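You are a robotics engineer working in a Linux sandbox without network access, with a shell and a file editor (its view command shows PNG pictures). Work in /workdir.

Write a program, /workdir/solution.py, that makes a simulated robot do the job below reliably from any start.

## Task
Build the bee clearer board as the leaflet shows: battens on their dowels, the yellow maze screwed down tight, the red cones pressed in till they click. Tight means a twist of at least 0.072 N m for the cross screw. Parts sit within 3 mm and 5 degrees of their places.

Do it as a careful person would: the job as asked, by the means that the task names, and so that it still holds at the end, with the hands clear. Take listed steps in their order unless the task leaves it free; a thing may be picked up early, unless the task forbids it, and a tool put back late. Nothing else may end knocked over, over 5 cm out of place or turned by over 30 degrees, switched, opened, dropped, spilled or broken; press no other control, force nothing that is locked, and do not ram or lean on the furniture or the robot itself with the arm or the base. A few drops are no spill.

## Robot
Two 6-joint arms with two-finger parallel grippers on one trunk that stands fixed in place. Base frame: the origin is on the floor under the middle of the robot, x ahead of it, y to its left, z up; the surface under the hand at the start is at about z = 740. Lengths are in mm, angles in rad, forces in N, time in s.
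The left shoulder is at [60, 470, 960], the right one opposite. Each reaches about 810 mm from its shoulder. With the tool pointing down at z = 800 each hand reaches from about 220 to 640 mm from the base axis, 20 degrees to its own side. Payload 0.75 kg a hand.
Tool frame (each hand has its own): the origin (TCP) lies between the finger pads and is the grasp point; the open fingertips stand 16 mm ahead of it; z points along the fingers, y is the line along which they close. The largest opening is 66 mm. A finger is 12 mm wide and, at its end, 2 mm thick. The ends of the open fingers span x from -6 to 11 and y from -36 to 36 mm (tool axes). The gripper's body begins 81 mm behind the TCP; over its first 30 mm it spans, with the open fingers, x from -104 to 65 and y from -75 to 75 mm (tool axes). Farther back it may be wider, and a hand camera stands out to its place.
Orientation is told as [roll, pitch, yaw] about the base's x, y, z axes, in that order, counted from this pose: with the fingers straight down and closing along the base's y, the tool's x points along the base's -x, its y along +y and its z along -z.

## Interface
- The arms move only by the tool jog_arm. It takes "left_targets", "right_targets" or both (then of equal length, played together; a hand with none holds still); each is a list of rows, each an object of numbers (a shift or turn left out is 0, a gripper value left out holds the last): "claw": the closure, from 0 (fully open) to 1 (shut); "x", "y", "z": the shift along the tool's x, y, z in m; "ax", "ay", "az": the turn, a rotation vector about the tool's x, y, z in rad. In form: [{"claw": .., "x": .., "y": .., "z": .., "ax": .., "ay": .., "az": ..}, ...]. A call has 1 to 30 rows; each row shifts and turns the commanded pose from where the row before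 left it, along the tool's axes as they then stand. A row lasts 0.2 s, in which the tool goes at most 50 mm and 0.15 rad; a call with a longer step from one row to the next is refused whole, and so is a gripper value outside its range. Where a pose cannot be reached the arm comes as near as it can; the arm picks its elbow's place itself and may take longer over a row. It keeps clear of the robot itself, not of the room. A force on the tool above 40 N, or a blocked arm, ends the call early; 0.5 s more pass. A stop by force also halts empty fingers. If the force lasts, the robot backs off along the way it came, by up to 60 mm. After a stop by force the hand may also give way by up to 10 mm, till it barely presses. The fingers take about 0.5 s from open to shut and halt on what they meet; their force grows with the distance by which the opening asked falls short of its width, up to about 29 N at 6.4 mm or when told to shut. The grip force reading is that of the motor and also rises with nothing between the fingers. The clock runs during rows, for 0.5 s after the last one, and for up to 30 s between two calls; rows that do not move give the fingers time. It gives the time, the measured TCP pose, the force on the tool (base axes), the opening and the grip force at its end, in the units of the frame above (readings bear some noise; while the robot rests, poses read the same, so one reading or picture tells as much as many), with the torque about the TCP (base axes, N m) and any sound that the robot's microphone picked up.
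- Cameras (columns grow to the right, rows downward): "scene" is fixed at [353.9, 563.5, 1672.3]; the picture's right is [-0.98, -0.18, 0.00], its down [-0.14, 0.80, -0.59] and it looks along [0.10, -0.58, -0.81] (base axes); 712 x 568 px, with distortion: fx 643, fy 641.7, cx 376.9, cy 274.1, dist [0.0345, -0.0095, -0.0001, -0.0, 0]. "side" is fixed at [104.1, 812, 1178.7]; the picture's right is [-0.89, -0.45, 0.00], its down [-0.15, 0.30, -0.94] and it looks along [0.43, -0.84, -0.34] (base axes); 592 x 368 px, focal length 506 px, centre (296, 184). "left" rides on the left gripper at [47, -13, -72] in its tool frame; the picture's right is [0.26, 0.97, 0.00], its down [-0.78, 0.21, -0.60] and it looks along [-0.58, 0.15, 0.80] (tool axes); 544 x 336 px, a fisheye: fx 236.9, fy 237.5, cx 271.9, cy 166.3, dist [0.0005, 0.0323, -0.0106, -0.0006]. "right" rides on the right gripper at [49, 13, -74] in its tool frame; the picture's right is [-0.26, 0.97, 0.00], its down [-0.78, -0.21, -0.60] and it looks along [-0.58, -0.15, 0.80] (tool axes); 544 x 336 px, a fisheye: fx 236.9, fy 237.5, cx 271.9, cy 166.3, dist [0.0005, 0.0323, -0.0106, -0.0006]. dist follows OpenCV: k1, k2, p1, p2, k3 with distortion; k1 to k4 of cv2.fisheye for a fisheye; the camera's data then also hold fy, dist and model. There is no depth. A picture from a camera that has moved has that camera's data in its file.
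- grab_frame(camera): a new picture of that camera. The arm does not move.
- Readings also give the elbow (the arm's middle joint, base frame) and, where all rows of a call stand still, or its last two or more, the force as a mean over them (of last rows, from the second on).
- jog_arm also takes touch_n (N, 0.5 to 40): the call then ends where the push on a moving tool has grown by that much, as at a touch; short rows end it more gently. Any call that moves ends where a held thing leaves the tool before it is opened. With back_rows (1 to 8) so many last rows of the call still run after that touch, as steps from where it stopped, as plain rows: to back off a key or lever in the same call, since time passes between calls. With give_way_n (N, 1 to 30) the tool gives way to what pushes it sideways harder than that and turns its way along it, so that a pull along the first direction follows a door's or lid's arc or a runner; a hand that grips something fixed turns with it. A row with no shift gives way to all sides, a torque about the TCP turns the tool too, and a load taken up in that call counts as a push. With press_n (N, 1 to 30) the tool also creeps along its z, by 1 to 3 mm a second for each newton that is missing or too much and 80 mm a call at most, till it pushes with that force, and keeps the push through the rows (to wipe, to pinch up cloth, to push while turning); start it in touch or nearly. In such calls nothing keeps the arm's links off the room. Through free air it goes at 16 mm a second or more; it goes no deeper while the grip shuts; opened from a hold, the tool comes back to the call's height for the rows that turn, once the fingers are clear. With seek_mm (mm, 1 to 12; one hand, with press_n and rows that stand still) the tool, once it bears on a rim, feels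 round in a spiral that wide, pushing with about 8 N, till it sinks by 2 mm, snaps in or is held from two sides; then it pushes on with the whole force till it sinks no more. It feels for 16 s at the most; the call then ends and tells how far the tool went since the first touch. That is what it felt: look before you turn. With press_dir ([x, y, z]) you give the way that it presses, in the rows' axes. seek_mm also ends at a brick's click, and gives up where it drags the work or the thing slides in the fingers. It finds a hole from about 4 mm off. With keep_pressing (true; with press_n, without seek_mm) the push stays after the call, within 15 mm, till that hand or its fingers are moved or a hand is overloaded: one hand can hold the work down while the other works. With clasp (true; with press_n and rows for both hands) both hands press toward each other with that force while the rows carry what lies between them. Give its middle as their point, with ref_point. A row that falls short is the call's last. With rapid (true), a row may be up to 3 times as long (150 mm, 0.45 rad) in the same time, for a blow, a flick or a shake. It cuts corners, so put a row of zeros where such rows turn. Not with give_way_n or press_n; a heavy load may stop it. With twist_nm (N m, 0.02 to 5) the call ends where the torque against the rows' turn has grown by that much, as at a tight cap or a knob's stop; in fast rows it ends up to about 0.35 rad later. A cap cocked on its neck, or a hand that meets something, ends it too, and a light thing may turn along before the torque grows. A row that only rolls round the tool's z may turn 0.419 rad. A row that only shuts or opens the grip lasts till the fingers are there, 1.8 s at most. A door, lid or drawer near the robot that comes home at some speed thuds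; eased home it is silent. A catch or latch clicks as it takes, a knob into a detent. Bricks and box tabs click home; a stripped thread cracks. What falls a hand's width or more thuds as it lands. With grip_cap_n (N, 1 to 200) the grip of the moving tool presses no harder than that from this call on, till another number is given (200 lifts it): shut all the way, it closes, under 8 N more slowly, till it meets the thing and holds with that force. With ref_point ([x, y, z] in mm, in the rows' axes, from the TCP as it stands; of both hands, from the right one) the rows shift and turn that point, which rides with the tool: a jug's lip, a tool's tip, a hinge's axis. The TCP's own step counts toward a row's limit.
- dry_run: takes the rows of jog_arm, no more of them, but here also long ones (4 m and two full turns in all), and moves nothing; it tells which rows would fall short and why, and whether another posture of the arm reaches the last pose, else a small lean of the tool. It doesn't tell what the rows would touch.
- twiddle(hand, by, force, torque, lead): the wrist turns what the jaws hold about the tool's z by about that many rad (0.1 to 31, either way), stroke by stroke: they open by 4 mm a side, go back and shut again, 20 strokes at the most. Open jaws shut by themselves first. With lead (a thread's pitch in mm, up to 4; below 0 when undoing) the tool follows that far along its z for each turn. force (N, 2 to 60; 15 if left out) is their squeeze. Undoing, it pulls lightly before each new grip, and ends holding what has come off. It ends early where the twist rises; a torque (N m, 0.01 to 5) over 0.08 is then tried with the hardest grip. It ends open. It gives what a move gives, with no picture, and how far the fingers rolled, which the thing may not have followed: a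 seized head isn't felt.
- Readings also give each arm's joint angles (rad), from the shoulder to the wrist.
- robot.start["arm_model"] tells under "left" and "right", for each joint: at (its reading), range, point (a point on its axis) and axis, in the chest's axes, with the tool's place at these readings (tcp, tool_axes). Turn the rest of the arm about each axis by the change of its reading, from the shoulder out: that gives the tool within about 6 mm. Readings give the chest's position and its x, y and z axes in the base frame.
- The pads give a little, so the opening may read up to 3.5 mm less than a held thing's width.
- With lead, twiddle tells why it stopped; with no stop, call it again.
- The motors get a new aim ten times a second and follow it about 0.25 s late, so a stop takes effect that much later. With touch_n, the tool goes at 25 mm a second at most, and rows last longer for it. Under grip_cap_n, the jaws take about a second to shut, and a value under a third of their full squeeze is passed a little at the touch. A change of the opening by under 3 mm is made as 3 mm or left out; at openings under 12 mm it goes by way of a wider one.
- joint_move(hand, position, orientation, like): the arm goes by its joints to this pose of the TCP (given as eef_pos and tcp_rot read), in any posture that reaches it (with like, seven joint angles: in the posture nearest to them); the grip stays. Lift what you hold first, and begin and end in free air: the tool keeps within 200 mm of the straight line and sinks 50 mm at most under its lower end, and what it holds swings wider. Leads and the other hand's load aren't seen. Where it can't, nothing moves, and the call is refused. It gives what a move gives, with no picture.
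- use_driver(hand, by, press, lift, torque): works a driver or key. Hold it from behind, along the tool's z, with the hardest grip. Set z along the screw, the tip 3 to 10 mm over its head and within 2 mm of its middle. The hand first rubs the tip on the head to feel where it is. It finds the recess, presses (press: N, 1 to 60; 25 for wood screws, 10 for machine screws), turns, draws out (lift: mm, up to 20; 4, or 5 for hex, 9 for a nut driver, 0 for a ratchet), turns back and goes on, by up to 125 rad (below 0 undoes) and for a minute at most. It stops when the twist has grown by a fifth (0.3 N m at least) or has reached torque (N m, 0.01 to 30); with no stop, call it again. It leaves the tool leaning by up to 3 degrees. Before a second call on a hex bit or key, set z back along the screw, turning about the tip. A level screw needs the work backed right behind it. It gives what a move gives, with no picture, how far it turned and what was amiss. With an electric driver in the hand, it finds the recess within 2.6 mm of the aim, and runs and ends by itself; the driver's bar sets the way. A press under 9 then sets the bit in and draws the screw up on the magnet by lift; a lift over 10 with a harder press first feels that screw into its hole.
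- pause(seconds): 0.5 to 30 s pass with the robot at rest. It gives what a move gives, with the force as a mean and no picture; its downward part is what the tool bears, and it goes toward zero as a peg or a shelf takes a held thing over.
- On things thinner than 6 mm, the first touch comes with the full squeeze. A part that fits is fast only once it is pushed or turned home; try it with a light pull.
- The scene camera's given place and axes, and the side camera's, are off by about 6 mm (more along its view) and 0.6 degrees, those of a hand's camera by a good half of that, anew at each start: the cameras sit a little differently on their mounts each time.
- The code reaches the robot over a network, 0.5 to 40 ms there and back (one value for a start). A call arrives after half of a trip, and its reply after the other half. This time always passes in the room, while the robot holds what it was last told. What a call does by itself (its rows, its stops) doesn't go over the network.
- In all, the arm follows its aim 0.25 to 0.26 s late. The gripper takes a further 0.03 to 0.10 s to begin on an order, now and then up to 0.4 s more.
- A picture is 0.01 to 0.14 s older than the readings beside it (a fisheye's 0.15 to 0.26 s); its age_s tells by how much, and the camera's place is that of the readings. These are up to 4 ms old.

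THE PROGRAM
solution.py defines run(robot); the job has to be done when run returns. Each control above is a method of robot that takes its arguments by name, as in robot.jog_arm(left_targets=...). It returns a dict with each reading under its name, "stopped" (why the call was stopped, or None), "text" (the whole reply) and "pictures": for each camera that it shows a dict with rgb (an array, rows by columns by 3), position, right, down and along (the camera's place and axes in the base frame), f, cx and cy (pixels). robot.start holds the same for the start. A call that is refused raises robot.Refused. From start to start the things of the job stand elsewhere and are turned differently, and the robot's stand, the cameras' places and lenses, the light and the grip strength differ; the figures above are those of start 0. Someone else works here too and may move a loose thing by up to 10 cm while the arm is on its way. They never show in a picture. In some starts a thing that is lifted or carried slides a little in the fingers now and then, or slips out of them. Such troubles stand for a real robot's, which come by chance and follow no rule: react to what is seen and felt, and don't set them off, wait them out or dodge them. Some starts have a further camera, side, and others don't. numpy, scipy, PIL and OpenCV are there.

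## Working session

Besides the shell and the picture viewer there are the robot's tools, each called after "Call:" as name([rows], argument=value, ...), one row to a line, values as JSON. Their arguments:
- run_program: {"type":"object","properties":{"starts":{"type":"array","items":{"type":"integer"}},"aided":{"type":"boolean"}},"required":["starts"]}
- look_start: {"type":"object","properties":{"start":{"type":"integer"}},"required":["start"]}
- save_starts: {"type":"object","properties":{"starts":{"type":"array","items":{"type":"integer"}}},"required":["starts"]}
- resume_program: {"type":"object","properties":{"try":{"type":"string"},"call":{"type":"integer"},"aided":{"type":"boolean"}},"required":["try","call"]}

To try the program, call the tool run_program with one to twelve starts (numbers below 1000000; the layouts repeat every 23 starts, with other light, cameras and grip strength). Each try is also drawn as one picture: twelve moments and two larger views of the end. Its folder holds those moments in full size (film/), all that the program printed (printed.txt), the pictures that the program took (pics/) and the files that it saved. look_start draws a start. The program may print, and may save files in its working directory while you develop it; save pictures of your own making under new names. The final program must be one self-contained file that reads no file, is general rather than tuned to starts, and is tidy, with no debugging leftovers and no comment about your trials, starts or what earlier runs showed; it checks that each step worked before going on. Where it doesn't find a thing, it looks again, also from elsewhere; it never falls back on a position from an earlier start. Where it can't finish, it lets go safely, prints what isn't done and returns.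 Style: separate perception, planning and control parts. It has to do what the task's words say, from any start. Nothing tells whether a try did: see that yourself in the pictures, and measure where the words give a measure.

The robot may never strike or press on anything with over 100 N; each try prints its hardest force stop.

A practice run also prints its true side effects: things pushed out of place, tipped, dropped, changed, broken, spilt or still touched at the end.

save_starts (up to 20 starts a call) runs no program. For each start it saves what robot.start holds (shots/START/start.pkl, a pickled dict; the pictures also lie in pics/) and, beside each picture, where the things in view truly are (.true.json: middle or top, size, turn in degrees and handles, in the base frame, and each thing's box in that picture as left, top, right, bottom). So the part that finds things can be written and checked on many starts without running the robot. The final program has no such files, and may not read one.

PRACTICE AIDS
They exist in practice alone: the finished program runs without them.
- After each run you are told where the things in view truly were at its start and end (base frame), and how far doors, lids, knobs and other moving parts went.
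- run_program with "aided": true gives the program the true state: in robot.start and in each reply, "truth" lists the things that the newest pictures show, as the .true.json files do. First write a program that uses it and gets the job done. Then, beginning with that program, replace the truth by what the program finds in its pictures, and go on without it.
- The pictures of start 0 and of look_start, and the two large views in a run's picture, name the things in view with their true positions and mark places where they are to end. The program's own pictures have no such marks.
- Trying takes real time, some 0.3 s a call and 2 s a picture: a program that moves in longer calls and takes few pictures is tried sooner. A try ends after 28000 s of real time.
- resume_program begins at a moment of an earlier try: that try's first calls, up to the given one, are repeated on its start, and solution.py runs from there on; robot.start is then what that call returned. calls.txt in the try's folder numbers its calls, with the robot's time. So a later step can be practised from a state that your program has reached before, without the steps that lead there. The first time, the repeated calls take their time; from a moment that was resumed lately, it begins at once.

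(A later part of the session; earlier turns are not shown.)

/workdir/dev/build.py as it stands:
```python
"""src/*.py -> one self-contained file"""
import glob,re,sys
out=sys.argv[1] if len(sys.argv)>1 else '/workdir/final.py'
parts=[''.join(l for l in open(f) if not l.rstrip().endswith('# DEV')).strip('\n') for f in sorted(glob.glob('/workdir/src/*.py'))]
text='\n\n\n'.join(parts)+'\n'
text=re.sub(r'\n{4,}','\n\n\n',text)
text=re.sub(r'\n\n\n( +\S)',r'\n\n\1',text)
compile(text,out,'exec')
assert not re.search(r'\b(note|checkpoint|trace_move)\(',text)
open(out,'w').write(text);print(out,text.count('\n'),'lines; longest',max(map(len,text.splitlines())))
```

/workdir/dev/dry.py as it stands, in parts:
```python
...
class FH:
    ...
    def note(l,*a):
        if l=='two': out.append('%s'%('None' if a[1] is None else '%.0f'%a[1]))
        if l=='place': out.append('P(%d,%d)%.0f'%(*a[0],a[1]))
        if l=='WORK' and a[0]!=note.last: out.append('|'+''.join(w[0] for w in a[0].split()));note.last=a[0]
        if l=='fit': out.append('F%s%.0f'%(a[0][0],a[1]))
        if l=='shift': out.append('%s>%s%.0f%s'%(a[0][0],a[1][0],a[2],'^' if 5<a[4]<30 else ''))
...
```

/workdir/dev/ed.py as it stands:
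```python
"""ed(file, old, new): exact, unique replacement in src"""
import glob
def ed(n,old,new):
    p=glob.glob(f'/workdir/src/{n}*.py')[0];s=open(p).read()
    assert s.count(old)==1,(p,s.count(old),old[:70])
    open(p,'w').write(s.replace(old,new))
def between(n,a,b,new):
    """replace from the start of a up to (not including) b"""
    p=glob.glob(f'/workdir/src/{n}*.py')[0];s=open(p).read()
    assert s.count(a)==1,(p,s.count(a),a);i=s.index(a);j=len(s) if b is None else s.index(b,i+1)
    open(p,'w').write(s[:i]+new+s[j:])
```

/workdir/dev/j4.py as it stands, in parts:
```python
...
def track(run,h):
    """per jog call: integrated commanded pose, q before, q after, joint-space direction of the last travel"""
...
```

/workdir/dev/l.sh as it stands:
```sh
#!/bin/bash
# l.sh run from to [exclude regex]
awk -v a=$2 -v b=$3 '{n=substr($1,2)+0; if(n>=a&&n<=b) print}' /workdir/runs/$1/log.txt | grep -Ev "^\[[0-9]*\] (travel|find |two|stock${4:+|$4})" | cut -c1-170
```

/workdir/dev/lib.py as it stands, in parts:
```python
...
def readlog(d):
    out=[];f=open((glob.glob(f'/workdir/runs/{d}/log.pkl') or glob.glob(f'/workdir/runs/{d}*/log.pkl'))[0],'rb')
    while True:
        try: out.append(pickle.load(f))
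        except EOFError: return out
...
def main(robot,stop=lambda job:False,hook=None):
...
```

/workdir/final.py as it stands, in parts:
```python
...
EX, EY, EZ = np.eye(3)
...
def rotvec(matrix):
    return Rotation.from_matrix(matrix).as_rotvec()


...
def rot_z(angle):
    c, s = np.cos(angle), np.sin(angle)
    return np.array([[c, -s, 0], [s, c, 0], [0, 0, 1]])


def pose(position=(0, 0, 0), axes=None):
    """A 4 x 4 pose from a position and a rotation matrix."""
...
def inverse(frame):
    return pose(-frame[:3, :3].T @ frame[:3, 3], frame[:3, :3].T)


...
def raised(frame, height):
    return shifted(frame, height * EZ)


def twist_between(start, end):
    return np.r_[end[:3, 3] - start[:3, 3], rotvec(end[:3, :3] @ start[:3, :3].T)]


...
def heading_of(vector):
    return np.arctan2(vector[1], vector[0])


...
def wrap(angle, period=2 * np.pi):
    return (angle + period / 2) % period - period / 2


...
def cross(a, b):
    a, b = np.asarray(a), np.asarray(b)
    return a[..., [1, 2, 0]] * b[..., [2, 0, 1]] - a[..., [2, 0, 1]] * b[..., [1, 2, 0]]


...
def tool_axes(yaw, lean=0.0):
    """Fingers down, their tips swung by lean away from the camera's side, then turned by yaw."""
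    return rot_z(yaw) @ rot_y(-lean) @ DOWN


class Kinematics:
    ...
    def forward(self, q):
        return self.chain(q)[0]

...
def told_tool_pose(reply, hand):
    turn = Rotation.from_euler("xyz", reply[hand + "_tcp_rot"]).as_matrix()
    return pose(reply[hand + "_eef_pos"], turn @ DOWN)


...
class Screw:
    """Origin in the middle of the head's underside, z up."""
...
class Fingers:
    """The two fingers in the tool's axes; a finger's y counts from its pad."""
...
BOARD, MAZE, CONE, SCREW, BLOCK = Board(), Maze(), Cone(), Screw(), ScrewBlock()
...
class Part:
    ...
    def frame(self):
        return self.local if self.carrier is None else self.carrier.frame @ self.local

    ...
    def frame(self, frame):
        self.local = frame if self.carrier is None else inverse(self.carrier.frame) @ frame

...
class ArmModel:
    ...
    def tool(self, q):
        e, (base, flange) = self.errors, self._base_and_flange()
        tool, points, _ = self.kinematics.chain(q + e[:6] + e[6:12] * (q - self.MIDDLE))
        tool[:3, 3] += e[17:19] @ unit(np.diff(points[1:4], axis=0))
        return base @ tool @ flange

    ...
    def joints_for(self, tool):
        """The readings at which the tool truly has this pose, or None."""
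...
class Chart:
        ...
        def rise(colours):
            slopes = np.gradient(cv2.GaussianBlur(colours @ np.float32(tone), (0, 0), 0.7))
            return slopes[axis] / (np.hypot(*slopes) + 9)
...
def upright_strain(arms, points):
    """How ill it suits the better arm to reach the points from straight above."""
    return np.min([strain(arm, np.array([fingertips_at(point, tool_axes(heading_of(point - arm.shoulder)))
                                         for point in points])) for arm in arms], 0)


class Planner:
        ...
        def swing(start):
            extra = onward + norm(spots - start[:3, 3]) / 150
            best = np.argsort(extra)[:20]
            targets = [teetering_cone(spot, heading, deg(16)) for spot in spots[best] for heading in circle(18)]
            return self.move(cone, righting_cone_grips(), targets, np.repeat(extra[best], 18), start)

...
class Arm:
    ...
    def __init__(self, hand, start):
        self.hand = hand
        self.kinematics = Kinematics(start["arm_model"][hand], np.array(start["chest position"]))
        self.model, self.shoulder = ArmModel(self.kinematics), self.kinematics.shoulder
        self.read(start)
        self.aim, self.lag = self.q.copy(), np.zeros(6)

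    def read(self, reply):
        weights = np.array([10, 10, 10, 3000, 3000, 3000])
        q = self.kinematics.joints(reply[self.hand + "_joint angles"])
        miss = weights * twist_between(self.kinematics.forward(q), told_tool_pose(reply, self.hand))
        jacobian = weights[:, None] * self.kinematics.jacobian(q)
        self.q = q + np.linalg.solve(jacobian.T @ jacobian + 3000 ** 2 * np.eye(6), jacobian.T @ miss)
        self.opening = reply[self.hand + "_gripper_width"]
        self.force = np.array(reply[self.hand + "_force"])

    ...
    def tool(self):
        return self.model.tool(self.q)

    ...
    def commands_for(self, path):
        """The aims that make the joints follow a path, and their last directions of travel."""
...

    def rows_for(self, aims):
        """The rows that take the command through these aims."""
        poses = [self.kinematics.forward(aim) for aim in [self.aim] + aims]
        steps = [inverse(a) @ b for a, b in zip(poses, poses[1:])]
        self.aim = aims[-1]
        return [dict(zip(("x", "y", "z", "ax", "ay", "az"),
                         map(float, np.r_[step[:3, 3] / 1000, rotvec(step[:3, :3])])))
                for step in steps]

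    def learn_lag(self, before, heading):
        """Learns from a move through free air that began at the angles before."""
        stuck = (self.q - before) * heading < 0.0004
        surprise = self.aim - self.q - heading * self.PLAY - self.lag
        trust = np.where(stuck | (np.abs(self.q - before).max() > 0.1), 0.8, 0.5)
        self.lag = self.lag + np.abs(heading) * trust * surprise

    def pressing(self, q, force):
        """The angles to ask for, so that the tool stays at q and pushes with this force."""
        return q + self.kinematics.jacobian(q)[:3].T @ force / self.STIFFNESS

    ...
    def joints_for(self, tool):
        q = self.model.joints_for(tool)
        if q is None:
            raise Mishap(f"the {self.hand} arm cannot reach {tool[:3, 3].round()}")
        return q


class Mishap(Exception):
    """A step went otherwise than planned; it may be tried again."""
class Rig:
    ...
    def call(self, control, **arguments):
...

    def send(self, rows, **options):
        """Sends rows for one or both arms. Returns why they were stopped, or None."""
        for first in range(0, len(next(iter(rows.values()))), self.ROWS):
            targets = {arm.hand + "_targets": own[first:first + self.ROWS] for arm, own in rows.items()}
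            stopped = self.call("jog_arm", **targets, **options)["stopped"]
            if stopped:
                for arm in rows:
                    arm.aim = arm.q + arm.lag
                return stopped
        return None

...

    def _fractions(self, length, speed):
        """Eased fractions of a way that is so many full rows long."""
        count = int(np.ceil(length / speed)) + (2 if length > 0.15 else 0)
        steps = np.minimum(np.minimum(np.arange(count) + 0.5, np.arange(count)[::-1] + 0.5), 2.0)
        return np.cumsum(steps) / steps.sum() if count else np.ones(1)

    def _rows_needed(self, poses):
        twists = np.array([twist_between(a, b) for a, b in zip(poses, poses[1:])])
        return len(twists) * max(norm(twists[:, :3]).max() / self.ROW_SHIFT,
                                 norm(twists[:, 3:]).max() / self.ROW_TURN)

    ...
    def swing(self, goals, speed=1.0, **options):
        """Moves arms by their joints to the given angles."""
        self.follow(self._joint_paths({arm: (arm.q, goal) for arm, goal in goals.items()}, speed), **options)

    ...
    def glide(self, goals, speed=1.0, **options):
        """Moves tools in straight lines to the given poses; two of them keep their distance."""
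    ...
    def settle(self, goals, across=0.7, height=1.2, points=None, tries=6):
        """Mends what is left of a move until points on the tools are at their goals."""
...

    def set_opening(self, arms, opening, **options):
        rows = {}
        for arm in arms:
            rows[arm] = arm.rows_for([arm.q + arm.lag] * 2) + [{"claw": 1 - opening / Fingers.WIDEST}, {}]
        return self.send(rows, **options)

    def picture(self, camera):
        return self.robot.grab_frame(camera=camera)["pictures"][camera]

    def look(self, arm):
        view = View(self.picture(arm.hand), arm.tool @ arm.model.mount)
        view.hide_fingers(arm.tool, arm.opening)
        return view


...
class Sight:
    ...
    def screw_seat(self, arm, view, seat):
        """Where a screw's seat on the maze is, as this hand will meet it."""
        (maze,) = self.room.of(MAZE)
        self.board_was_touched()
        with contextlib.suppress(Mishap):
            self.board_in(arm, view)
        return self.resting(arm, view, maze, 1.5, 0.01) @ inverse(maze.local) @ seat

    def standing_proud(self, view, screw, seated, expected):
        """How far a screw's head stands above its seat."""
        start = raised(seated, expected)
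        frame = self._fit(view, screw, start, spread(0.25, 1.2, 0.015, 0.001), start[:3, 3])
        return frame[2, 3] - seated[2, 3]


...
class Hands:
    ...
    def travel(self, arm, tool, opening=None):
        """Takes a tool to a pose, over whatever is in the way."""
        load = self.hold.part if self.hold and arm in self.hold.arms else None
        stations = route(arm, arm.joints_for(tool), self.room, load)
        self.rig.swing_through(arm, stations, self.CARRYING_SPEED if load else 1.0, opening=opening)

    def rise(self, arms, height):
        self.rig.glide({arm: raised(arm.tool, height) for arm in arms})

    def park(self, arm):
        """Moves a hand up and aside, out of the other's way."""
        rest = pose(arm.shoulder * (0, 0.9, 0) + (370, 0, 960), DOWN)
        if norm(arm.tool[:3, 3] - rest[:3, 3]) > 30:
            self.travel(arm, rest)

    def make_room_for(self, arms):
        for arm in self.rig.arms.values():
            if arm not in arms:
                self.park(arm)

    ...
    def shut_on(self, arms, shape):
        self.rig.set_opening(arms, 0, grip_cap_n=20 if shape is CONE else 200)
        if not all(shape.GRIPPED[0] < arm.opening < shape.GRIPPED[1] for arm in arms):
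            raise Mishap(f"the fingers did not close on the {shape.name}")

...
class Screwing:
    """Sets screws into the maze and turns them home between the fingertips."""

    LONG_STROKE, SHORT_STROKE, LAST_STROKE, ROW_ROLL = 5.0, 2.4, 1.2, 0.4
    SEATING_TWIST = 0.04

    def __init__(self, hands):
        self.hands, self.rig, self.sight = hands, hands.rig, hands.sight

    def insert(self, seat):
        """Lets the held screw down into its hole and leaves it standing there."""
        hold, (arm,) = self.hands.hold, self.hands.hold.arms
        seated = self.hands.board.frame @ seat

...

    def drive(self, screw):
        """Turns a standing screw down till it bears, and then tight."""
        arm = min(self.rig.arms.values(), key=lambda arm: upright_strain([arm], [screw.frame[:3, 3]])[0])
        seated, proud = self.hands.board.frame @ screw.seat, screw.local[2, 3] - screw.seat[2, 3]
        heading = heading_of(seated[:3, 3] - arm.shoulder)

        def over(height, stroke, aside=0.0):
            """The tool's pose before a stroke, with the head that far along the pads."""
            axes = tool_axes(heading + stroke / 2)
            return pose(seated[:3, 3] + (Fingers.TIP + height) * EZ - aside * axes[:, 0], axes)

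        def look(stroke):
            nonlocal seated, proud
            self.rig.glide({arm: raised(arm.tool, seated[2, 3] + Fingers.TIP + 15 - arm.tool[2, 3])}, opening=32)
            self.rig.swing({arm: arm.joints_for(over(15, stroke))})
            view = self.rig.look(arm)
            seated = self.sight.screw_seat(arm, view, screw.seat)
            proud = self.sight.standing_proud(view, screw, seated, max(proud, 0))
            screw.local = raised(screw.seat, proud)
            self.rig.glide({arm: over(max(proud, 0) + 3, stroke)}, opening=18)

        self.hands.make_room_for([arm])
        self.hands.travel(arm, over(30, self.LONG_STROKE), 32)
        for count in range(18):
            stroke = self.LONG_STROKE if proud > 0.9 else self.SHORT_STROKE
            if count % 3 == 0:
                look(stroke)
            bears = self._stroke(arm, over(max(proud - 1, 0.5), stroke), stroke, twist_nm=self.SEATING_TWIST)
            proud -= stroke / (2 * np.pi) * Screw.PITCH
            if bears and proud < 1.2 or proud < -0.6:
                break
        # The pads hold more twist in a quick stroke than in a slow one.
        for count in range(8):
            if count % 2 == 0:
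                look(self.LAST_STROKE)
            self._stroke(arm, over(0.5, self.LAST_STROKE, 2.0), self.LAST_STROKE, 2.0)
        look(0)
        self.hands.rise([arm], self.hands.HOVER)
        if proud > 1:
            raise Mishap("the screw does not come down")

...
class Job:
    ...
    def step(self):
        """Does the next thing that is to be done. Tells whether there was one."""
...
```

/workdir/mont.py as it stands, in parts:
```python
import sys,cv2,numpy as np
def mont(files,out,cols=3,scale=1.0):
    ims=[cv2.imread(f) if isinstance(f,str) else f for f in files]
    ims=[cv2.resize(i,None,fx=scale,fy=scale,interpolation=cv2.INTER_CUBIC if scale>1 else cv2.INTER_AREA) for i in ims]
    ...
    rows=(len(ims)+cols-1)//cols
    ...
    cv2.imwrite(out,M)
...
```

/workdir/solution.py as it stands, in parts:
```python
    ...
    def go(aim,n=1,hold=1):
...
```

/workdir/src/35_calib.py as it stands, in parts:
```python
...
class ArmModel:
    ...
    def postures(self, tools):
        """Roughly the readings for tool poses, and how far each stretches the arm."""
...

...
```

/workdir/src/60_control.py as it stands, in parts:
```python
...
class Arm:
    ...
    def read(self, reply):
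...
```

Call:
run_program(starts=[3])

```text
start 3: the program ran to its end; ended at 252 s after 160 calls; force stops 0; side effects: none; picture: runs/039_start3/film.png
truly, at the start (base frame, mm): clearer board middle [576.0, -89.0, 753.0], turned -98.0 degrees; long batten middle [343.0, -114.0, 749.0], turned -94.0 degrees; short batten middle [613.0, 277.0, 749.0], turned 179.0 degrees; long batten middle [401.0, -125.0, 749.0], turned -89.0 degrees; short batten middle [548.0, 225.0, 749.0], turned 2.0 degrees; escape maze middle [520.0, -426.0, 745.0], turned -15.0 degrees; escape cone middle [398.0, 328.0, 752.0], turned -56.0 degrees; escape cone middle [398.0, 236.0, 752.0], turned 88.0 degrees; escape cone middle [357.0, -493.0, 752.0], turned -130.0 degrees; escape cone middle [764.0, -463.0, 752.0], turned -170.0 degrees
truly, at the end (base frame, mm): clearer board middle [576.0, -89.0, 753.0], turned -98.0 degrees; long batten middle [343.0, -114.0, 749.0], turned -94.0 degrees; short batten middle [613.0, 277.0, 749.0], turned 179.0 degrees; long batten middle [401.0, -125.0, 749.0], turned -89.0 degrees; short batten middle [548.0, 225.0, 749.0], turned 2.0 degrees; escape maze middle [520.0, -426.0, 745.0], turned -15.0 degrees; escape cone middle [398.0, 328.0, 752.0], turned -56.0 degrees; escape cone middle [398.0, 236.0, 752.0], turned 88.0 degrees; escape cone middle [357.0, -493.0, 752.0], turned -130.0 degrees; escape cone middle [764.0, -463.0, 752.0], turned -170.0 degrees; scrap tray middle [545.0, 450.0, 751.0], turned -90.0 degrees
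time_s: 191.6
left_eef_pos: [418.5, 72.9, 852.5]
left_tcp_rot: [-0.003, 0.021, -0.827]
left_force: [-3.6, 2.9, 1.3]
left_ft_torque: [-0.06, 0.0, 0.01]
left_gripper_width: 66.0
left_gripper_force: 0.1
left_joint angles: [0.834, 0.766, 0.0, 1.086, 0.003, 1.312, 0.007]
left_elbow: [228.2, 283.8, 1135.0
```

```bash
cd /workdir && cat > dev/j10.py <<'EOF'
from j4 import *
L=readlog(sys.argv[1]);h='left';st=L[0][2];arm=Arm(h,st);K=arm.kinematics;T=told_tool_pose(st,h);buf=[]
for n,k,r in L[1:]:
    if n.startswith('note'):
        B=np.array(buf);buf=[]
        if n[5:] in 'abcd':
            print(n);print(' cmd',(1e3*(B[:,0,2]-B[0,0,2])).round().astype(int));print(' lag',(1e3*(B[:,0,2]-B[:,1,2])).round().astype(int));print(' all',(1e3*(B[:,0]-B[:,1])).mean(0).round(1))
        elif n[5:]!='rand': print(n);print((1e3*(B[:,0]-B[:,1]))[1::2 if len(B)>1 else 1].round().astype(int).T if len(B)>1 else (1e3*(B[:,0]-B[:,1])).round())
        else:
            for j in (1,2,4): print('j',j,'dq ',(1e3*np.diff(B[:,1,j])).round().astype(int));print('    lag',(1e3*(B[1:,0,j]-B[1:,1,j])).round().astype(int))
        continue
    arm.read(r)
    if n=='joint_move': T=pose(k['position'],Rotation.from_euler('xyz',k['orientation']).as_matrix()@DOWN)
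    else:
        for w in k[h+'_targets']: T=T@pose([1000*w.get(a,0) for a in 'xyz'],rot([w.get(a,0) for a in ('ax','ay','az')]))
    buf.append((K.postures(T)[0],arm.q))
EOF
python dev/j10.py 039_start3
```

```text
note:a
 cmd [  0   6  10  14  18  22  26  22  18  14  10   6   2  -2  -6 -10 -14 -10  -6  -2   2   6]
 lag [-4  2  6  4  8  7  7  4  0  2 -1 -1  8  4  5  1  0  4  7  9 12 14]
 all [-0.6 -5.4  4.5  2.7 -4.1 -2. ]
note:rolled
[[ -1  -1   0   0  -1   0   0   0   0   0]
 [ -6  -6  -6  -6  -6  -6  -7  -6  -6  -6]
 [  7  11   6   8   9   7  12   7   7   7]
 [  0   0   0   2   2   0   2   2   3   0]
 [ -4  -4   3  -7  -9  -7 -11  -6  -1   1]
 [ -7  -7  -6  -6  -6  -6 -10  -6  -9  -5]]
note:b
 cmd [  0   4   8  12  16  20  16  12   8   4   0  -4  -8 -12 -16 -20 -16 -12  -8  -4   0]
 lag [ 7 10 11 14 16 13  9  7  6  2  5 10  6  3  0  7 11 14 12 13 17]
 all [-0.  -6.8  9.1  0.2 -4.5 -4.6]
note:moved
[[ -4  -6   2  -5  -5   5   7  -6  -3   5   5  -5]
 [  8  -2   7   6   4   4   6   6   6   1   2   3]
 [-10   9   5  10  14   9  -2  -6  -4   5   4  -1]
 [ -2   4   3   2   2   0  -3   4   2  -2   2   3]
 [  5  -7   5  -2  -4  -6  -4  -4  -2  -6 -11  -1]
 [ -8  -6   1  -6  -7  -7 -10  -5  -6   7   8  -2]]
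note:c
 cmd [  0   4   8  12  16  20  16  12   8   4   0  -4  -8 -12 -16 -20 -16 -12  -8  -4   0]
 lag [ 0  6 10 14 12 13  9  5  6  3  3  5  1  4  7  4  8 12 12 14 11]
 all [-3.9 -3.5  7.6  4.1 -3.7 -2.3]
note:jm
[[ -3. -14.  -1.   3.  -7.  -1.]]
note:d
 cmd [  0   4   8  12  16  20  16  12   8   4   0  -4  -8 -12 -16 -20 -16 -12  -8  -4   0]
 lag [ -1   3  -7  -3  -2   0  -6  -8 -12 -13 -16 -15  -9 -13 -16 -10  -6  -2  -5  -5  -1]
 all [ -2.2 -15.5  -6.9  -1.4  -1.7   0.8]
j 1 dq  [ 31   0   0 -20  -9   0  -1  13   1   8   2  -7  -2   0  -2   0   1  -9  16   1  -1  -7  24 -28  -1  -6  -1  -2  43]
    lag [ -7 -34 -16 -39 -40 -10 -32 -13 -25 -12 -16 -41 -31 -35 -35 -12 -35 -44 -12 -41 -28 -42 -10 -39 -14 -41 -43 -25 -10]
j 2 dq  [ -6  -8  -5 -14  18  -4   9 -10 -11   1   1 -18  14  -3  33   2 -46  18   8  -7   0   1   0  -7   0  -4 -14  32  -1]
    lag [-20  -6 -16 -16   0 -18   3  -7  -6   1   6 -10  -8 -10   2 -11  -3  10  -3  -5 -11   0 -14  -8  -3  -2  -4   2 -14]
j 4 dq  [  2  -4  13   5 -19   9  19  -6 -18  33  -9 -21   3  15  -9  13 -41  26 -30  15 -12  19   3   6  14   2 -52  63 -28]
    lag [  1  -1   2   1   1   2  -3 -12  -8  -3 -10  -7   3  -5  -2  -3  -5  -9  -2  -7   1  -1   0  -5  -2  -1 -13  -3   1]
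```

```bash
cd /workdir
cd dev && python - <<'EOF'
from ed import *
ed('60','self.aim, self.lag = self.q.copy(), np.zeros(6)','self.rest_here()')
ed('60','''    def read(self, reply):''','''    def rest_here(self):
        """Notes that the command is the measured pose, as it is at first and after a stop."""
        self.aim, self.lag, self.usual_lag = self.q, np.zeros(6), np.zeros(6)

    def read(self, reply):''')
between('60','    def rows_for(self, aims):','    def pressing(','''    def rows_for(self, aims):
        """The rows that take the command through these aims."""
        poses = [self.kinematics.forward(aim) for aim in [self.aim] + aims]
        steps = [inverse(a) @ b for a, b in zip(poses, poses[1:])]
        return [{name: float(value) for name, value in zip(("x", "y", "z", "ax", "ay", "az"), row)}
                for row in np.round([np.r_[step[:3, 3] / 1000, rotvec(step[:3, :3])] for step in steps], 10)]

    def learn_lag(self, before, heading):
        """Learns from a move through free air that began at the angles before."""
        moved, far = (self.q - before) * heading > 0.0004, np.abs(self.q - before).max() > 0.1
        lag = self.aim - self.q - heading * self.PLAY
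        self.lag = self.lag + np.abs(heading) * np.where(moved & ~far, 0.5, 0.7) * (lag - self.lag)
        self.usual_lag = self.usual_lag + moved * (0.5 if far else 0.2) * (lag - self.usual_lag)

''')
between('60','    def send(self, rows, **options):','    def _fractions(','''    def send(self, aims, openings=(), **options):
        """Leads commands through aims; openings are pairs (row, mm). Returns why that was stopped, or None."""
        for first in range(0, len(next(iter(aims.values()))), self.ROWS):
            chunks = {arm: own[first:first + self.ROWS] for arm, own in aims.items()}
            targets = {arm.hand + "_targets": arm.rows_for(chunk) for arm, chunk in chunks.items()}
            for rows, (index, opening) in itertools.product(targets.values(), openings):
                if first <= index < first + self.ROWS:
                    rows[index - first]["claw"] = 1 - opening / Fingers.WIDEST
            stopped = self.call("jog_arm", **targets, **options)["stopped"]
            for arm, chunk in chunks.items():
                arm.aim = chunk[-1]
                if stopped:
                    arm.rest_here()
            if stopped:
                return stopped
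        return None

    def follow(self, paths, free=True, opening=None, **options):
        """Leads arms along joint paths of equal length; free says that nothing is in the way."""
        before, headings, aims = {arm: arm.q for arm in paths}, {}, {}
        for arm, path in paths.items():
            aims[arm], headings[arm] = arm.commands_for(path)
        lead_in = int(np.ceil(max(
            self._rows_needed([arm.kinematics.forward(q) for q in (arm.aim, own[0])]) / 1.2
            for arm, own in aims.items())))
        aims = {arm: list(np.linspace(arm.aim, own[0], lead_in + 1)[1:-1]) + own + own[-1:]
                for arm, own in aims.items()}
        stopped = self.send(aims, [] if opening is None else [(0, opening)], **options)
        if stopped:
            raise Mishap(stopped)
        for arm in paths if free else ():
            arm.learn_lag(before[arm], headings[arm])

''')
between('60','    def set_opening(','    def picture(','''    def set_opening(self, arms, opening, **options):
        """Takes the push off the joints, then moves the fingers."""
        for arm in arms:
            arm.lag = arm.usual_lag
        self.send({arm: [arm.q + arm.lag] * 4 for arm in arms}, [(2, opening)], **options)

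''')
between('75','    def drive(self, screw):',None,'''    def drive(self, screw):
        """Turns a standing screw down till it bears, and then tight."""
        arm = min(self.rig.arms.values(), key=lambda arm: upright_strain([arm], [screw.frame[:3, 3]])[0])
        self.hands.make_room_for([arm])
        self.seated, self.proud = self.hands.board.frame @ screw.seat, screw.local[2, 3] - screw.seat[2, 3]
        self.hands.travel(arm, self._over(arm, 30, self.LONG_STROKE), 32)
        for count in range(20):
            stroke = self.LONG_STROKE if self.proud > 0.9 else self.SHORT_STROKE
            self._grip(arm, screw, max(self.proud - 1, 0.4), stroke, 0.0, look=count % 3 == 0)
            bears = self._turn(arm, stroke, 0.0, twist_nm=self.SEATING_TWIST)
            self.proud -= stroke / (2 * np.pi) * Screw.PITCH
            screw.local = raised(screw.seat, max(self.proud, 0))
            if bears and self.proud < 1.8 or self.proud < -1.0:
                break
        else:
            raise Mishap("the screw does not come down")
        # The pads hold more twist in a quick stroke than in a slow one.
        self.proud = 0.0
        for count in range(8):
            self._grip(arm, screw, 0.4, self.LAST_STROKE, self.ASIDE, look=count % 2 == 0)
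            self._turn(arm, self.LAST_STROKE, self.ASIDE)
        self.hands.rise([arm], self.hands.HOVER)

    def _over(self, arm, height, stroke, aside=0.0):
        """The tool's pose before a stroke, with the head so far aside along the pads."""
        axes = tool_axes(heading_of(self.seated[:3, 3] - arm.shoulder) + stroke / 2)
        return pose(self.seated[:3, 3] + (Fingers.TIP + height) * EZ - aside * axes[:, 0], axes)

    def _look(self, arm, screw, stroke):
        """Sees where the screw is, and how far it has still to go."""
        self.rig.glide({arm: raised(arm.tool, self.seated[2, 3] + Fingers.TIP + 15 - arm.tool[2, 3])}, opening=32)
        self.rig.swing({arm: arm.joints_for(self._over(arm, 15, stroke))})
        view = self.rig.look(arm)
        self.seated = self.sight.screw_seat(arm, view, screw.seat)
        seen = self.sight.standing_proud(view, screw, self.seated, max(self.proud, 0))
        note("proud", seen, self.proud)  # DEV
        if abs(seen - self.proud) > 1.3 and self.proud != 0:
            self.proud = (self.proud + seen) / 2
        self.rig.glide({arm: self._over(arm, max(self.proud, 0) + 3, stroke)}, opening=18)

    def _grip(self, arm, screw, height, stroke, aside, look):
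        """Shuts the fingertips on the head, with the wrist wound back for a stroke."""
        for attempt in range(4):
            if look or attempt:
                self._look(arm, screw, stroke)
            start = self._over(arm, height - 0.4 * attempt, stroke, aside)
            turn_back = arm.joints_for(start)[5] - arm.q[5]
            if abs(turn_back) > 0.3:
                self._roll(arm, turn_back, 0.0)
            self.rig.glide({arm: start}, free=False)
            self.rig.settle({arm: start}, 0.9, 0.7, tries=3)
            note("grip", twist_between(arm.tool, start)[:3])  # DEV
            with contextlib.suppress(Mishap):
                return self.hands.shut_on([arm], SCREW)
            self.rig.set_opening([arm], 18)
        raise Mishap("the fingers do not get hold of the screw's head")

    def _turn(self, arm, angle, aside, **options):
        """Turns the gripped head and lets go of it. Tells whether the twist ended the stroke."""
        roll = arm.q[5]  # DEV
        stopped = self._roll(arm, angle, aside, **options)
        note("stroke", arm.q[5] - roll, arm.opening, (stopped or "")[:70])  # DEV
        self.rig.set_opening([arm], 18)
        return stopped is not None and "torque grew" in stopped

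    def _roll(self, arm, angle, aside, **options):
        """Rolls the tool quickly round a line that runs so far aside of its own axis."""
        pivot = arm.kinematics.forward(arm.aim) @ pose(aside * EX)
        angles = np.linspace(0, angle, int(np.ceil(abs(angle) / self.ROW_ROLL - 1e-6)) + 1)[1:]
        aims = [arm.kinematics.postures(pivot @ pose(axes=rot_z(a)) @ pose(-aside * EX))[0] for a in angles]
        return self.rig.send({arm: aims}, **options)
''')
ed('75','''    SEATING_TWIST = 0.04
''','''    SEATING_TWIST, ASIDE = 0.04, 2.0
''')
ed('75','''hands, hands.rig, hands.sight
''','''hands, hands.rig, hands.sight
        self.seated = self.proud = None     # of the screw that is being turned
''')
EOF
cd /workdir; grep -n "CK" runs/038_start0/log.txt | cut -c1-80 | head -30; (python dev/dry.py 1 21 3 4 5 7 10 12 16 19 25 22 > /tmp/w/d1.txt 2>&1 &  python dev/dry.py 0 6 8 9 11 13 14 15 17 18 20 > /tmp/w/d2.txt 2>&1; wait; cat /tmp/w/d1.txt /tmp/w/d2.txt)
```

```text
1:[0] CK t=0 cpu=1 wall=0
54:[41] CK t=58 cpu=21 wall=71
85:[73] CK t=123 cpu=24 wall=113
98:[90] CK t=152 cpu=27 wall=135
110:[108] CK t=175 cpu=29 wall=154
142:[139] CK t=222 cpu=32 wall=193
160:[159] CK t=263 cpu=34 wall=222
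170:[172] CK t=288 cpu=37 wall=240
188:[195] CK t=338 cpu=39 wall=274
207:[218] CK t=374 cpu=41 wall=298
222:[241] CK t=415 cpu=44 wall=328
237:[263] CK t=452 cpu=47 wall=356
303:[411] CK t=693 cpu=52 wall=567
371:[555] CK t=936 cpu=57 wall=775
382:[573] CK t=976 cpu=59 wall=800
421:[636] CK t=1072 cpu=64 wall=894
432:[651] CK t=1097 cpu=66 wall=909
442:[664] CK t=1123 cpu=68 wall=927
465:[698] CK t=1178 cpu=71 wall=974
475:[713] CK t=1213 cpu=76 wall=998
486:[728] CK t=1250 cpu=79 wall=1022
497:[745] CK t=1290 cpu=80 wall=1045
515:[764] CK t=1319 cpu=82 wall=1069
526:[779] CK t=1354 cpu=84 wall=1091
551:[811] CK t=1408 cpu=87 wall=1143
576:[827] CK t=1438 cpu=90 wall=1162
607:[850] CK t=1477 cpu=100 wall=1194
616:[857] CK t=1497 cpu=101 wall=1203
1 18s |nlb 0 0 P(396,-116)5 s>l1 P(396,-116)3 c>l2 P(396,-116)2 1 3 P(396,-116)2 0 1 |flb 0 0 |lsb Fl1 |rsb s>l3 Fr0 |m Fr0 |rs Fr0 |ls Fr0 |c1 c>l3 |c2 c>l4^ Fl0 |c3 c>r1 c>r3^ |c4 Fr0 |c1 c>l0 |c3 c>r1 c>r4^ Fr0 |c1 c>l5^ Fl0
21 11s |nlb 1 0 P(447,-8)4 10 0 P(447,-8)4 1 0 |flb 0 0 |lsb Fl1 |rsb s>l3 Fr0 |m Fr1 |rs Fr3 |ls Fr3 |c1 c>l1 |c2 c>l5^ Fl0 |c1 c>l3^ Fl0 |c3 c>r1 c>r3^ |c4 Fr0 |c3 c>r6^ Fr0
3 13s |nlb 0 0 P(393,-104)1 3 1 P(393,-104)1 0 1 |flb 0 0 |lsb Fl0 |rsb s>l4 Fr0 |m Fr0 |rs Fr1 |ls Fr1 |c2 c>l7^ Fl0 |c3 c>r1 c>r4^ |c4 Fr0 |c1 c>l3^ Fl0 |c3 c>r11 c>r1^ Fr0
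4 11s |nlb 0 0 P(393,-104)1 8 0 P(393,-104)1 1 1 |flb 0 0 |lsb Fl0 |rsb s>l4 Fr0 |m Fr1 |rs Fr1 |ls Fr1 |c3 c>r4^ |c4 Fr0 |c3 c>r2 c>r4^ Fr0 |c2 c>l2^ Fl0 |c1 c>l2^ Fl0
5 16s |nlb 0 0 P(381,-128)2 0 2 P(381,-128)2 0 1 |flb 0 0 |lsb Fl0 |rsb s>l4 Fr0 |m Fr0 |rs Fr0 |ls Fr0 |c2 c>l1 c>l1^ Fl0 |c1 c>l4^ Fl0 |c3 c>r2 c>r4^ |c4 Fr0 |c3 c>r22 c>r1^ Fr0
7 15s |nlb 1 0 P(396,-116)2 9 1 P(396,-116)2 1 1 |flb 0 0 |lsb Fl0 |rsb s>l4 Fr0 |m Fr0 |rs Fr1 |ls Fr1 |c3 c>r1 c>r4^ |c4 Fr0 |c2 c>l1 c>l2^ Fl0 |c1 c>l1 |c3 c>r13 c>r3^ Fr0 |c1 c>l1^ Fl0
10 8s |nlb 0 0 P(393,-116)3 c>l3^ P(393,-116)2 0 3 P(393,-116)2 0 1 |flb 0 0 |lsb Fl0 |rsb s>l4 Fr0 |m !! the maze cannot be taken where it lies
12 14s |nlb 0 0 P(393,-104)3 s>l0 P(393,-104)1 2 0 P(393,-104)1 0 1 |flb 0 0 |lsb Fl0 |rsb s>l4 Fr0 |m Fr0 |rs Fr5 |ls Fr1 |c2 c>l2^ Fl0 |c3 c>r1 c>r4^ |c4 Fr0 |c3 c>r2 c>r1^ Fr0 |c1 c>l5^ Fl0
16 8s |nlb 1 0 P(393,-116)2 0 2 P(393,-116)2 0 1 |flb 0 0 |lsb Fl0 |rsb s>l4 Fr0 |m !! the maze cannot be taken where it lies
19 18s |nlb 0 2 P(393,-104)1 2 0 P(393,-104)1 0 1 |flb 0 0 |lsb Fl0 |rsb s>l6 Fr0 |m Fr0 |rs Fr1 |ls Fr1 |c1 c>l1 c>l2^ |c2 Fl0 |c1 c>l4^ |c3 c>r2 |c4 c>r3^ Fr0 |c1 Fl0 |c3 c>r23 c>r1^ Fr0
25 3s |nlb 1 0 P(444,-8)7 s>l1 P(444,-8)5 c>l2^ P(444,-8)4 None !! a long batten or its place is out of reach
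22 13s |nlb 0 0 P(396,-104)1 1 0 P(396,-104)1 0 1 |flb 0 0 |lsb Fl2 |rsb s>l4 Fr0 |m Fr0 |rs Fr1 |ls Fr1 |c2 c>l1^ Fl0 |c1 c>l4^ Fl0 |c3 c>r1 c>r3^ Fr0 |c4 c>r8 c>r1^ Fr0
0 15s |nlb 0 0 P(412,-104)2 1 0 P(412,-104)2 0 0 |flb 0 0 |lsb Fl0 |rsb s>l4 Fr0 |m Fr0 |rs Fr1 |ls Fr1 |c1 c>l1 c>l6^ Fl0 |c3 c>r1 c>r4^ |c4 Fr0 |c2 c>l1 c>l1^ Fl0 |c3 c>r2 c>r4^ Fr0
6 4s |nlb 1 0 P(402,-116)3 s>l1 P(402,-116)2 None !! a long batten or its place is out of reach
8 16s |nlb 0 0 P(460,-8)8 s>l4 P(460,-8)6 0 0 P(460,-8)6 0 0 |flb 0 0 |lsb Fl0 |rsb s>l5 Fr0 |m Fr2 |rs Fr3 |ls Fr3 |c2 c>l1 c>l2 c>l6^ Fl0 |c1 c>l6^ Fl0 |c3 c>r2 |c4 c>r1^ Fr0 |c3 !! the cone cannot be taken where it lies
9 16s |nlb 0 1 P(380,-128)4 s>l1 P(380,-128)2 1 3 P(380,-128)2 0 1 |flb 0 0 |lsb Fl0 |rsb s>l3 Fr0 |m Fr0 |rs Fr0 |ls Fr0 |c2 c>l5^ Fl0 |c3 c>r2 c>r5^ Fr0 |c1 c>l4^ Fl0 |c4 c>r5^ Fr0
11 12s |nlb 0 0 P(423,-104)5 s>l4 P(423,-104)4 1 0 P(423,-104)4 0 0 |flb 0 0 |lsb Fl0 |rsb s>l4 Fr0 |m Fr0 |rs Fr1 |ls Fr1 |c3 c>r3^ |c4 Fr0 |c2 c>l1 c>l5^ Fl0 |c3 c>r2 c>r3^ Fr0 |c1 c>l1 c>l3^ Fl0
13 24s |nlb 0 0 P(430,-8)6 s>l1 P(430,-8)5 s>l2 P(430,-8)3 1 0 P(430,-8)3 0 0 |flb 0 0 |lsb Fl0 |rsb s>l3 Fr0 |m Fr1 |rs Fr1 |ls Fr2 |c2 c>l1 c>l2^ Fl0 |c3 c>r3^ |c4 Fr0 |c1 c>l15 c>l5^ Fl0 |c3 c>r2 c>r3^ Fr0
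14 15s |nlb 0 0 P(398,-104)1 0 1 P(398,-104)1 0 1 |flb 0 0 |lsb Fl0 |rsb s>l5 Fr0 |m Fr0 |rs Fr1 |ls Fr1 |c1 c>l2 c>l2^ Fl0 |c3 c>r1 c>r5^ Fr0 |c2 c>l1 c>l3^ Fl0 |c4 c>r2 c>r1^ Fr0
15 13s |nlb 0 0 P(456,-8)7 s>l2 P(456,-8)6 7 0 P(456,-8)6 1 0 |flb 0 0 |lsb Fl0 |rsb s>l3 Fr0 |m Fr1 |rs Fr5 |ls Fr5 |c1 c>l1 c>l3^ Fl0 |c2 c>l3^ Fl0 |c3 c>r3^ |c4 Fr0 |c3 c>r3 c>r1^ Fr0
17 17s |nlb 0 0 P(469,-8)11 s>l1 P(469,-8)9 3 0 P(469,-8)9 0 0 |flb 0 0 |lsb Fl0 |rsb s>l3 Fr0 |m Fr2 |rs Fr3 |ls Fr3 |c2 c>l2 c>l6^ !! the cone cannot be taken where it lies
18 18s |nlb 0 0 P(458,-8)7 s>l1 P(458,-8)6 1 0 P(458,-8)6 0 0 |flb 0 0 |lsb Fl0 |rsb s>l4 Fr0 |m Fr1 |rs Fr2 |ls Fr3 |c1 c>l1 c>l3^ |c2 Fl0 |c3 c>r1 c>r3^ |c1 c>l9^ Fl0 |c3 Fr0 |c4 c>r3^ Fr0
20 11s |nlb 0 0 P(456,-8)9 s>l1 P(456,-8)7 c>l3^ P(456,-8)6 8 0 P(456,-8)6 1 0 |flb 0 0 |lsb Fl0 |rsb s>l4 Fr0 |m Fr2 |rs Fr5 |ls Fr5 |c1 Fl0 |c3 c>r1 c>r3^ |c4 Fr0 |c2 c>l2^ Fl0 |c3 c>r3 c>r4^ Fr0
```

```bash
cd /workdir && dev/l.sh 038_start0 236 270 | head -24; cat > solution.py <<'EOF'
import sys
sys.path.insert(0,'/workdir/dev')
import lib
from lib import *
def hook(job):
    for a in job.arms: a.usual_lag=a.lag
    s=job.screwing;screw=[p for p in job.room.of(SCREW) if p.seat is not None][0]
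    s.drive(screw);arm=job.rig.arms['right'];rig=job.rig
    for k,tw in enumerate((0.05,0.06,0.07,0.08,0.09,0.1,0.12,0.14,0.08,0.1)):
        s._grip(arm,screw,0.4,2.4,2.0,look=k%2==0);rig.set_opening([arm],14 if k<8 else 18)
        pivot=arm.kinematics.forward(arm.aim)@pose(2*EX);q=arm.q[5]
        aims=[arm.kinematics.postures(pivot@pose(axes=rot_z(a))@pose(-2*EX))[0] for a in np.arange(1,7)*0.4]
        st=rig.send({arm:aims},[(1,0)],twist_nm=tw)
        note('test',tw,arm.q[5]-q,arm.opening,rig.reply['right_ft_torque'],st or '')
        rig.set_opening([arm],18)
    job.hands.rise([arm],38);job.hands.park(arm)
    return True
def run(robot): lib.main(robot,hook=hook)
EOF
```

```text
[236] peck (-0.3 -0.2 0.0) (-1.1 -0.0 -3.4)
[237] down (1.3 1.0 -5.6) (-2.1 -1.3 1.7)
[238] down (1.5 1.4 -8.0) (-0.9 0.3 2.2)
[239] in #78
[241] CK t=415 cpu=44 wall=328
[241] WORK left screw (665.3 -506.5 759.5)
[241] fit right 0.74 11.93
[243] screw block #79 0.94 72 w0.72 (2.7 2.2 0.1 -0.0 -0.1 0.1)
[249] reached (-0.1 -0.2 -0.2 1.3 -1.1 1.0)
[250] shut 8.10 28.80
[255] board #80 0.96 305 w0.94 (0.0 0.0 -0.4 0.4 -0.2 0.2)
[255] maze #81 0.96 128 w0.92 (0.2 -0.0 -0.6 -0.4 -1.4 3.4)
[255] screw #82 0.64 18 w0.41 (-0.5 -0.2 -0.1 3.2 -9.9 0.7)
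[258] peck (0.3 0.1 0.0) (0.6 0.5 -2.2)
[259] down (2.2 0.8 -4.8) (0.2 0.8 1.9)
[260] down (2.0 -0.0 -8.3) (-0.2 -1.1 1.5)
[261] in #83
[263] CK t=452 cpu=47 wall=356
[268] board #84 0.92 245 w0.87 (-0.1 0.0 0.0 0.5 2.6 0.0)
[268] maze #85 0.92 92 w0.82 (-0.1 -0.0 -0.1 -1.0 -1.8 -0.2)
[268] screw #86 0.91 24 w0.82 (-0.1 0.2 0.8 -3.6 -0.9 0.0)
[268] proud 5.79
```

Call:
resume_program(try="runs/038_start0", call=263)

```text
start 0: the program ran to its end; ended at 833 s after 230 calls; force stops 0; side effects: none; picture: runs/040_start0/film.png
truly, at the start (base frame, mm): clearer board middle [553.0, -135.0, 753.0], turned -91.0 degrees; long batten middle [347.0, -143.0, 749.0], turned -86.0 degrees; short batten middle [579.0, 189.0, 749.0], turned -12.0 degrees; long batten middle [403.0, -122.0, 749.0], turned -91.0 degrees; short batten middle [654.0, 297.0, 749.0], turned -173.0 degrees; escape maze middle [557.0, -446.0, 745.0], turned -1.0 degrees; escape cone middle [334.0, 197.0, 752.0], turned 156.0 degrees; escape cone middle [451.0, 293.0, 752.0], turned 133.0 degrees; escape cone middle [408.0, -451.0, 752.0], turned -42.0 degrees; escape cone middle [350.0, -530.0, 752.0], turned -74.0 degrees; stubby screwdriver middle [524.0, -548.0, 756.0], turned 31.0 degrees
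truly, at the end (base frame, mm): clearer board middle [400.0, -112.0, 753.0], turned -89.0 degrees; long batten middle [495.0, -111.0, 758.0], turned -89.0 degrees; short batten middle [396.0, 137.0, 758.0], turned 1.0 degrees; long batten middle [305.0, -114.0, 758.0], turned -89.0 degrees; short batten middle [404.0, -363.0, 758.0], turned 1.0 degrees; escape maze middle [400.0, -113.0, 754.0], turned 91.0 degrees; escape cone middle [334.0, 197.0, 752.0], turned 156.0 degrees; escape cone middle [451.0, 293.0, 752.0], turned 133.0 degrees; escape cone middle [408.0, -451.0, 752.0], turned -42.0 degrees; escape cone middle [350.0, -530.0, 752.0], turned -74.0 degrees; cross screw middle [401.0, -182.0, 753.0], turned 12.0 degrees; cross screw middle [399.0, -42.0, 758.0], turned -88.0 degrees; scrap tray middle [545.0, 450.0, 751.0], turned -90.0 degrees; stubby screwdriver middle [524.0, -548.0, 756.0], turned 31.0 degrees; roof board middle [505.0, 685.0, 845.0], turned -30.0 degrees; nest board middle [505.0, 685.0, 814.0], turned -30.0 degrees
```

```bash
cd /workdir && dev/l.sh 040_start0 0 2000 "board|maze|screw|shut" | cut -c1-150
```

```text
[268] proud 6.02 5.00
[271] grip (-0.3 0.7 0.2)
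[273] stroke 4.98 7.90 
[277] grip (-0.2 -0.2 0.6)
[279] stroke 4.99 7.80 
[283] grip (0.6 -0.2 -0.4)
[285] stroke 4.99 7.80 
[290] proud 3.88 3.09
[294] grip (-0.4 -0.1 -0.7)
[296] stroke 4.98 7.50 
[302] grip (1.3 -0.1 -0.5)
[304] stroke 4.98 7.90 
[308] grip (0.1 -0.2 -0.4)
[310] stroke 4.99 7.80 
[315] proud 2.05 1.18
[319] grip (-0.3 -0.5 -0.3)
[321] stroke 4.99 7.90 
[327] grip (0.5 0.1 -0.4)
[329] stroke 2.39 7.90 
[335] grip (-2.4 -2.5 -1.5)
[337] stroke 1.11 7.40 stopped in row 4 (right hand): the torque grew by the amount asked; th
[341] proud -0.38 0.00
[343] grip (-0.5 0.0 0.3)
[345] stroke 1.17 7.90 
[349] grip (-0.5 -0.0 -0.1)
[351] stroke 1.17 7.90 
[355] proud -0.27 0.00
[357] grip (0.1 0.4 -0.1)
[359] stroke 1.18 7.90 
[364] grip (0.1 -0.5 -0.2)
[366] stroke 1.17 7.50 
[370] proud -0.70 0.00
[372] grip (-0.9 -0.1 0.1)
[374] stroke 1.18 7.90 
[378] grip (-0.4 0.4 -0.2)
[380] stroke 1.19 7.50 
[384] proud -0.62 0.00
[388] grip (0.1 0.1 -0.5)
[390] stroke 1.17 7.50 
[394] grip (-0.7 -0.3 -0.5)
[396] stroke 1.18 7.50 
[401] proud 0.65 0.00
[405] grip (-0.2 0.8 -0.1)
[408] test 0.05 1.37 7.50 -0.01 0.06 -0.13 stopped in row 4 (right hand): the torque grew by the amount asked; the commanded pose is now the measured 
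[413] grip (-0.6 0.1 0.1)
[416] test 0.06 2.37 7.90 0.04 -0.06 0.11 
[420] proud 0.57 0.00
[422] grip (-0.2 0.7 -0.1)
[425] test 0.07 1.21 7.40 0.03 0.09 -0.07 stopped in row 4 (right hand): the torque grew by the amount asked; the commanded pose is now the measured o
[429] grip (0.1 0.6 0.3)
[432] test 0.08 2.37 8.10 -0.03 0.08 0.04 
[436] proud 0.34 0.00
[440] grip (-0.4 0.4 0.1)
[443] test 0.09 2.38 7.90 -0.07 0.07 0.12 
[447] grip (-0.2 -0.0 0.4)
[450] test 0.10 2.38 8.10 0.07 -0.08 0.11 
[454] proud 0.19 0.00
[458] grip (0.7 0.5 -0.4)
[461] test 0.12 2.37 7.40 -0.04 0.04 0.13 
[466] grip (0.4 -0.0 0.2)
[469] test 0.14 2.37 7.40 0.00 -0.01 0.18 
[473] proud 0.07 0.00
[478] grip (0.7 -0.1 -0.1)
[481] test 0.08 2.37 7.40 -0.05 -0.03 0.11 
[487] grip (0.7 0.4 0.1)
[490] test 0.10 2.37 7.30 0.09 -0.05 0.11 
[493] END t=833 cpu=10 wall=465
```

```bash
cd /workdir && ls runs/040_start0 runs/038_start0 | head -40; cat > dev/s7.py <<'EOF'
from j4 import *
for run in sys.argv[1:]:
  for h in HANDS:
    L=readlog(run);K,o=track(run,h);rows=[]
    for a,x in zip(o,o[1:]):
        d=x['q']-x['q0'];r=L[x['i']][2]
        if abs(d[5])>0.9 and np.abs(d[:5]).max()<0.03:
            qc=K.postures(x['T'])[0]
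            rows.append('%s%.1f:%d/%d'%('G' if r[h+'_gripper_width']<10 else 'o',d[5],wrap(qc-x['q'])[5]*1e3,100*r[h+'_ft_torque'][2]))
    if rows: print(run,h,' '.join(rows))
EOF
python dev/s7.py 038_start0 038_start3 040_start0
```

```text
runs/038_start0:
calls.txt
ck
film
film.png
log.pkl
log.txt
moves.pkl
pics
printed.txt
solution.py
v

runs/040_start0:
calls.txt
film
film.png
log.pkl
log.txt
pics
printed.txt
solution.py
v
038_start0 right G5.0:5/3 o-5.0:-16/-5 G5.0:8/3 o-5.0:-18/-3 G5.0:9/6 o-3.1:-14/-7 o-1.8:-12/-7 G5.0:9/3 o-5.0:-16/-2 G5.0:10/9 o-5.0:-13/-4 G5.0:8/4 o-3.1:-16/-10 o-1.8:-16/-8 G5.0:5/10 o-5.0:-21/-4 o-2.0:3/-4 G1.2:15/5 o-1.2:-9/-7 G1.2:14/5 o-1.2:-5/-5 G1.2:24/5 o-1.2:-6/-9 G1.2:17/8 o-1.2:1/-6 G1.2:8/5 o-1.2:-7/-3 G1.2:19/9 o-1.2:2/-11 G1.2:16/9 o-1.2:-3/0 G1.2:23/6 G5.0:29/7 o-5.0:0/0 G5.0:16/-1 o-5.0:-8/-9 G5.0:21/2 o-3.1:-2/-6 o-1.9:5/-5 G5.0:19/0 o-5.0:3/-3 G5.0:20/1 o-5.0:2/-4 G5.0:13/0 o-3.1:-7/-6 o-1.9:-1/-8 G5.0:20/10 o-5.0:-6/0 G5.0:19/16 o-3.7:-9/-7 o-1.2:0/-7 G1.2:30/14 o-1.1:-8/-3 G1.2:29/9 o-1.2:2/-9 G1.2:27/10 o-1.1:-6/-3 G1.2:27/11 o-1.2:9/-6 G1.2:32/17 o-1.2:-3/0 G1.2:20/10 o-1.2:3/-3 G1.2:29/10 o-1.2:5/-3 G1.2:35/11
038_start3 left G5.0:13/5 o-5.0:-9/-5 G5.0:12/5 o-5.0:-11/-7 G5.0:11/5 o-3.1:-10/-9 o-1.9:-5/-9 G5.0:11/10 o-5.0:-12/-2 G5.0:4/8 o-5.0:-6/-1 G5.0:15/8 o-3.1:-14/-8 o-1.8:-9/-10 G5.0:13/7 o-3.7:-18/-7 G2.4:11/9 o-2.4:-15/-5 G1.2:23/11 o-1.2:0/-7 G1.2:21/10 G1.2:24/14 o-1.2:-1/-5 G1.2:24/13 o-1.2:0/-6 G2.4:22/13 o-2.4:1/-4 G1.2:23/19 o-1.2:-3/-9 G1.2:22/17 o-1.2:1/-1 G1.2:28/10 o-1.2:-3/-4 G1.2:25/11 o-1.2:1/-7 G1.2:24/12 o-1.2:0/-1 G1.2:21/10 o-1.2:3/-5 G1.2:30/13 o-1.2:-5/-3 G1.2:24/11
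038_start3 right G5.0:15/7 o-5.0:-9/-7 G5.0:9/6 o-5.0:-13/-5 G5.0:16/8 o-3.1:-11/-4 o-1.8:-9/-3 G5.0:8/7 o-5.0:-12/-1 G5.0:-1/3 o-5.0:-21/-2 G5.0:2/3 o-3.1:-17/-9 o-1.8:-14/-8 G5.0:0/7 o-5.0:-27/-3 G5.0:1/16 o-3.7:-19/-4 G2.4:1/13 o-2.4:-13/-2 G1.2:34/8 o-1.2:4/-7 G1.2:36/6 o-1.2:17/-6 G1.2:29/11 o-1.2:2/-5 G1.2:25/6 o-1.2:10/-6 G1.2:37/8 o-1.2:7/-5 G1.2:30/8 o-1.2:17/-4 G1.2:30/6 o-1.2:0/-9 G1.2:32/8
040_start0 right G5.0:32/7 o-5.0:0/-1 G5.0:23/6 o-5.0:-2/-7 G5.0:21/6 o-3.2:6/3 o-1.8:-6/-7 G5.0:23/6 o-5.0:0/0 G5.0:21/8 o-5.0:-5/2 G5.0:19/9 o-3.1:-16/-7 o-1.9:-7/0 G5.0:5/7 o-3.7:-20/-9 G2.4:0/4 o-2.4:-23/-4 G1.2:28/12 o-1.1:-9/-4 G1.2:29/13 o-1.2:6/-7 G1.2:31/17 o-1.1:3/-11 G1.2:31/13 o-1.2:8/-3 G1.2:25/11 o-1.2:0/2 G1.2:22/2 o-1.2:7/-1 G1.2:34/13 o-1.1:-3/-6 G1.2:26/15 o-1.8:3/-6 o-1.4:6/-2 G2.4:24/11 o-2.3:9/-5 o-1.2:3/-4 G2.4:24/4 o-2.4:8/-1 G2.4:20/12 o-2.4:-4/-11 G2.4:26/11 o-2.4:-4/-7 G2.4:31/13 o-2.3:0/2 G2.4:23/18 o-2.4:2/-5 G2.4:32/11 o-2.3:-9/-5 G2.4:32/11
```

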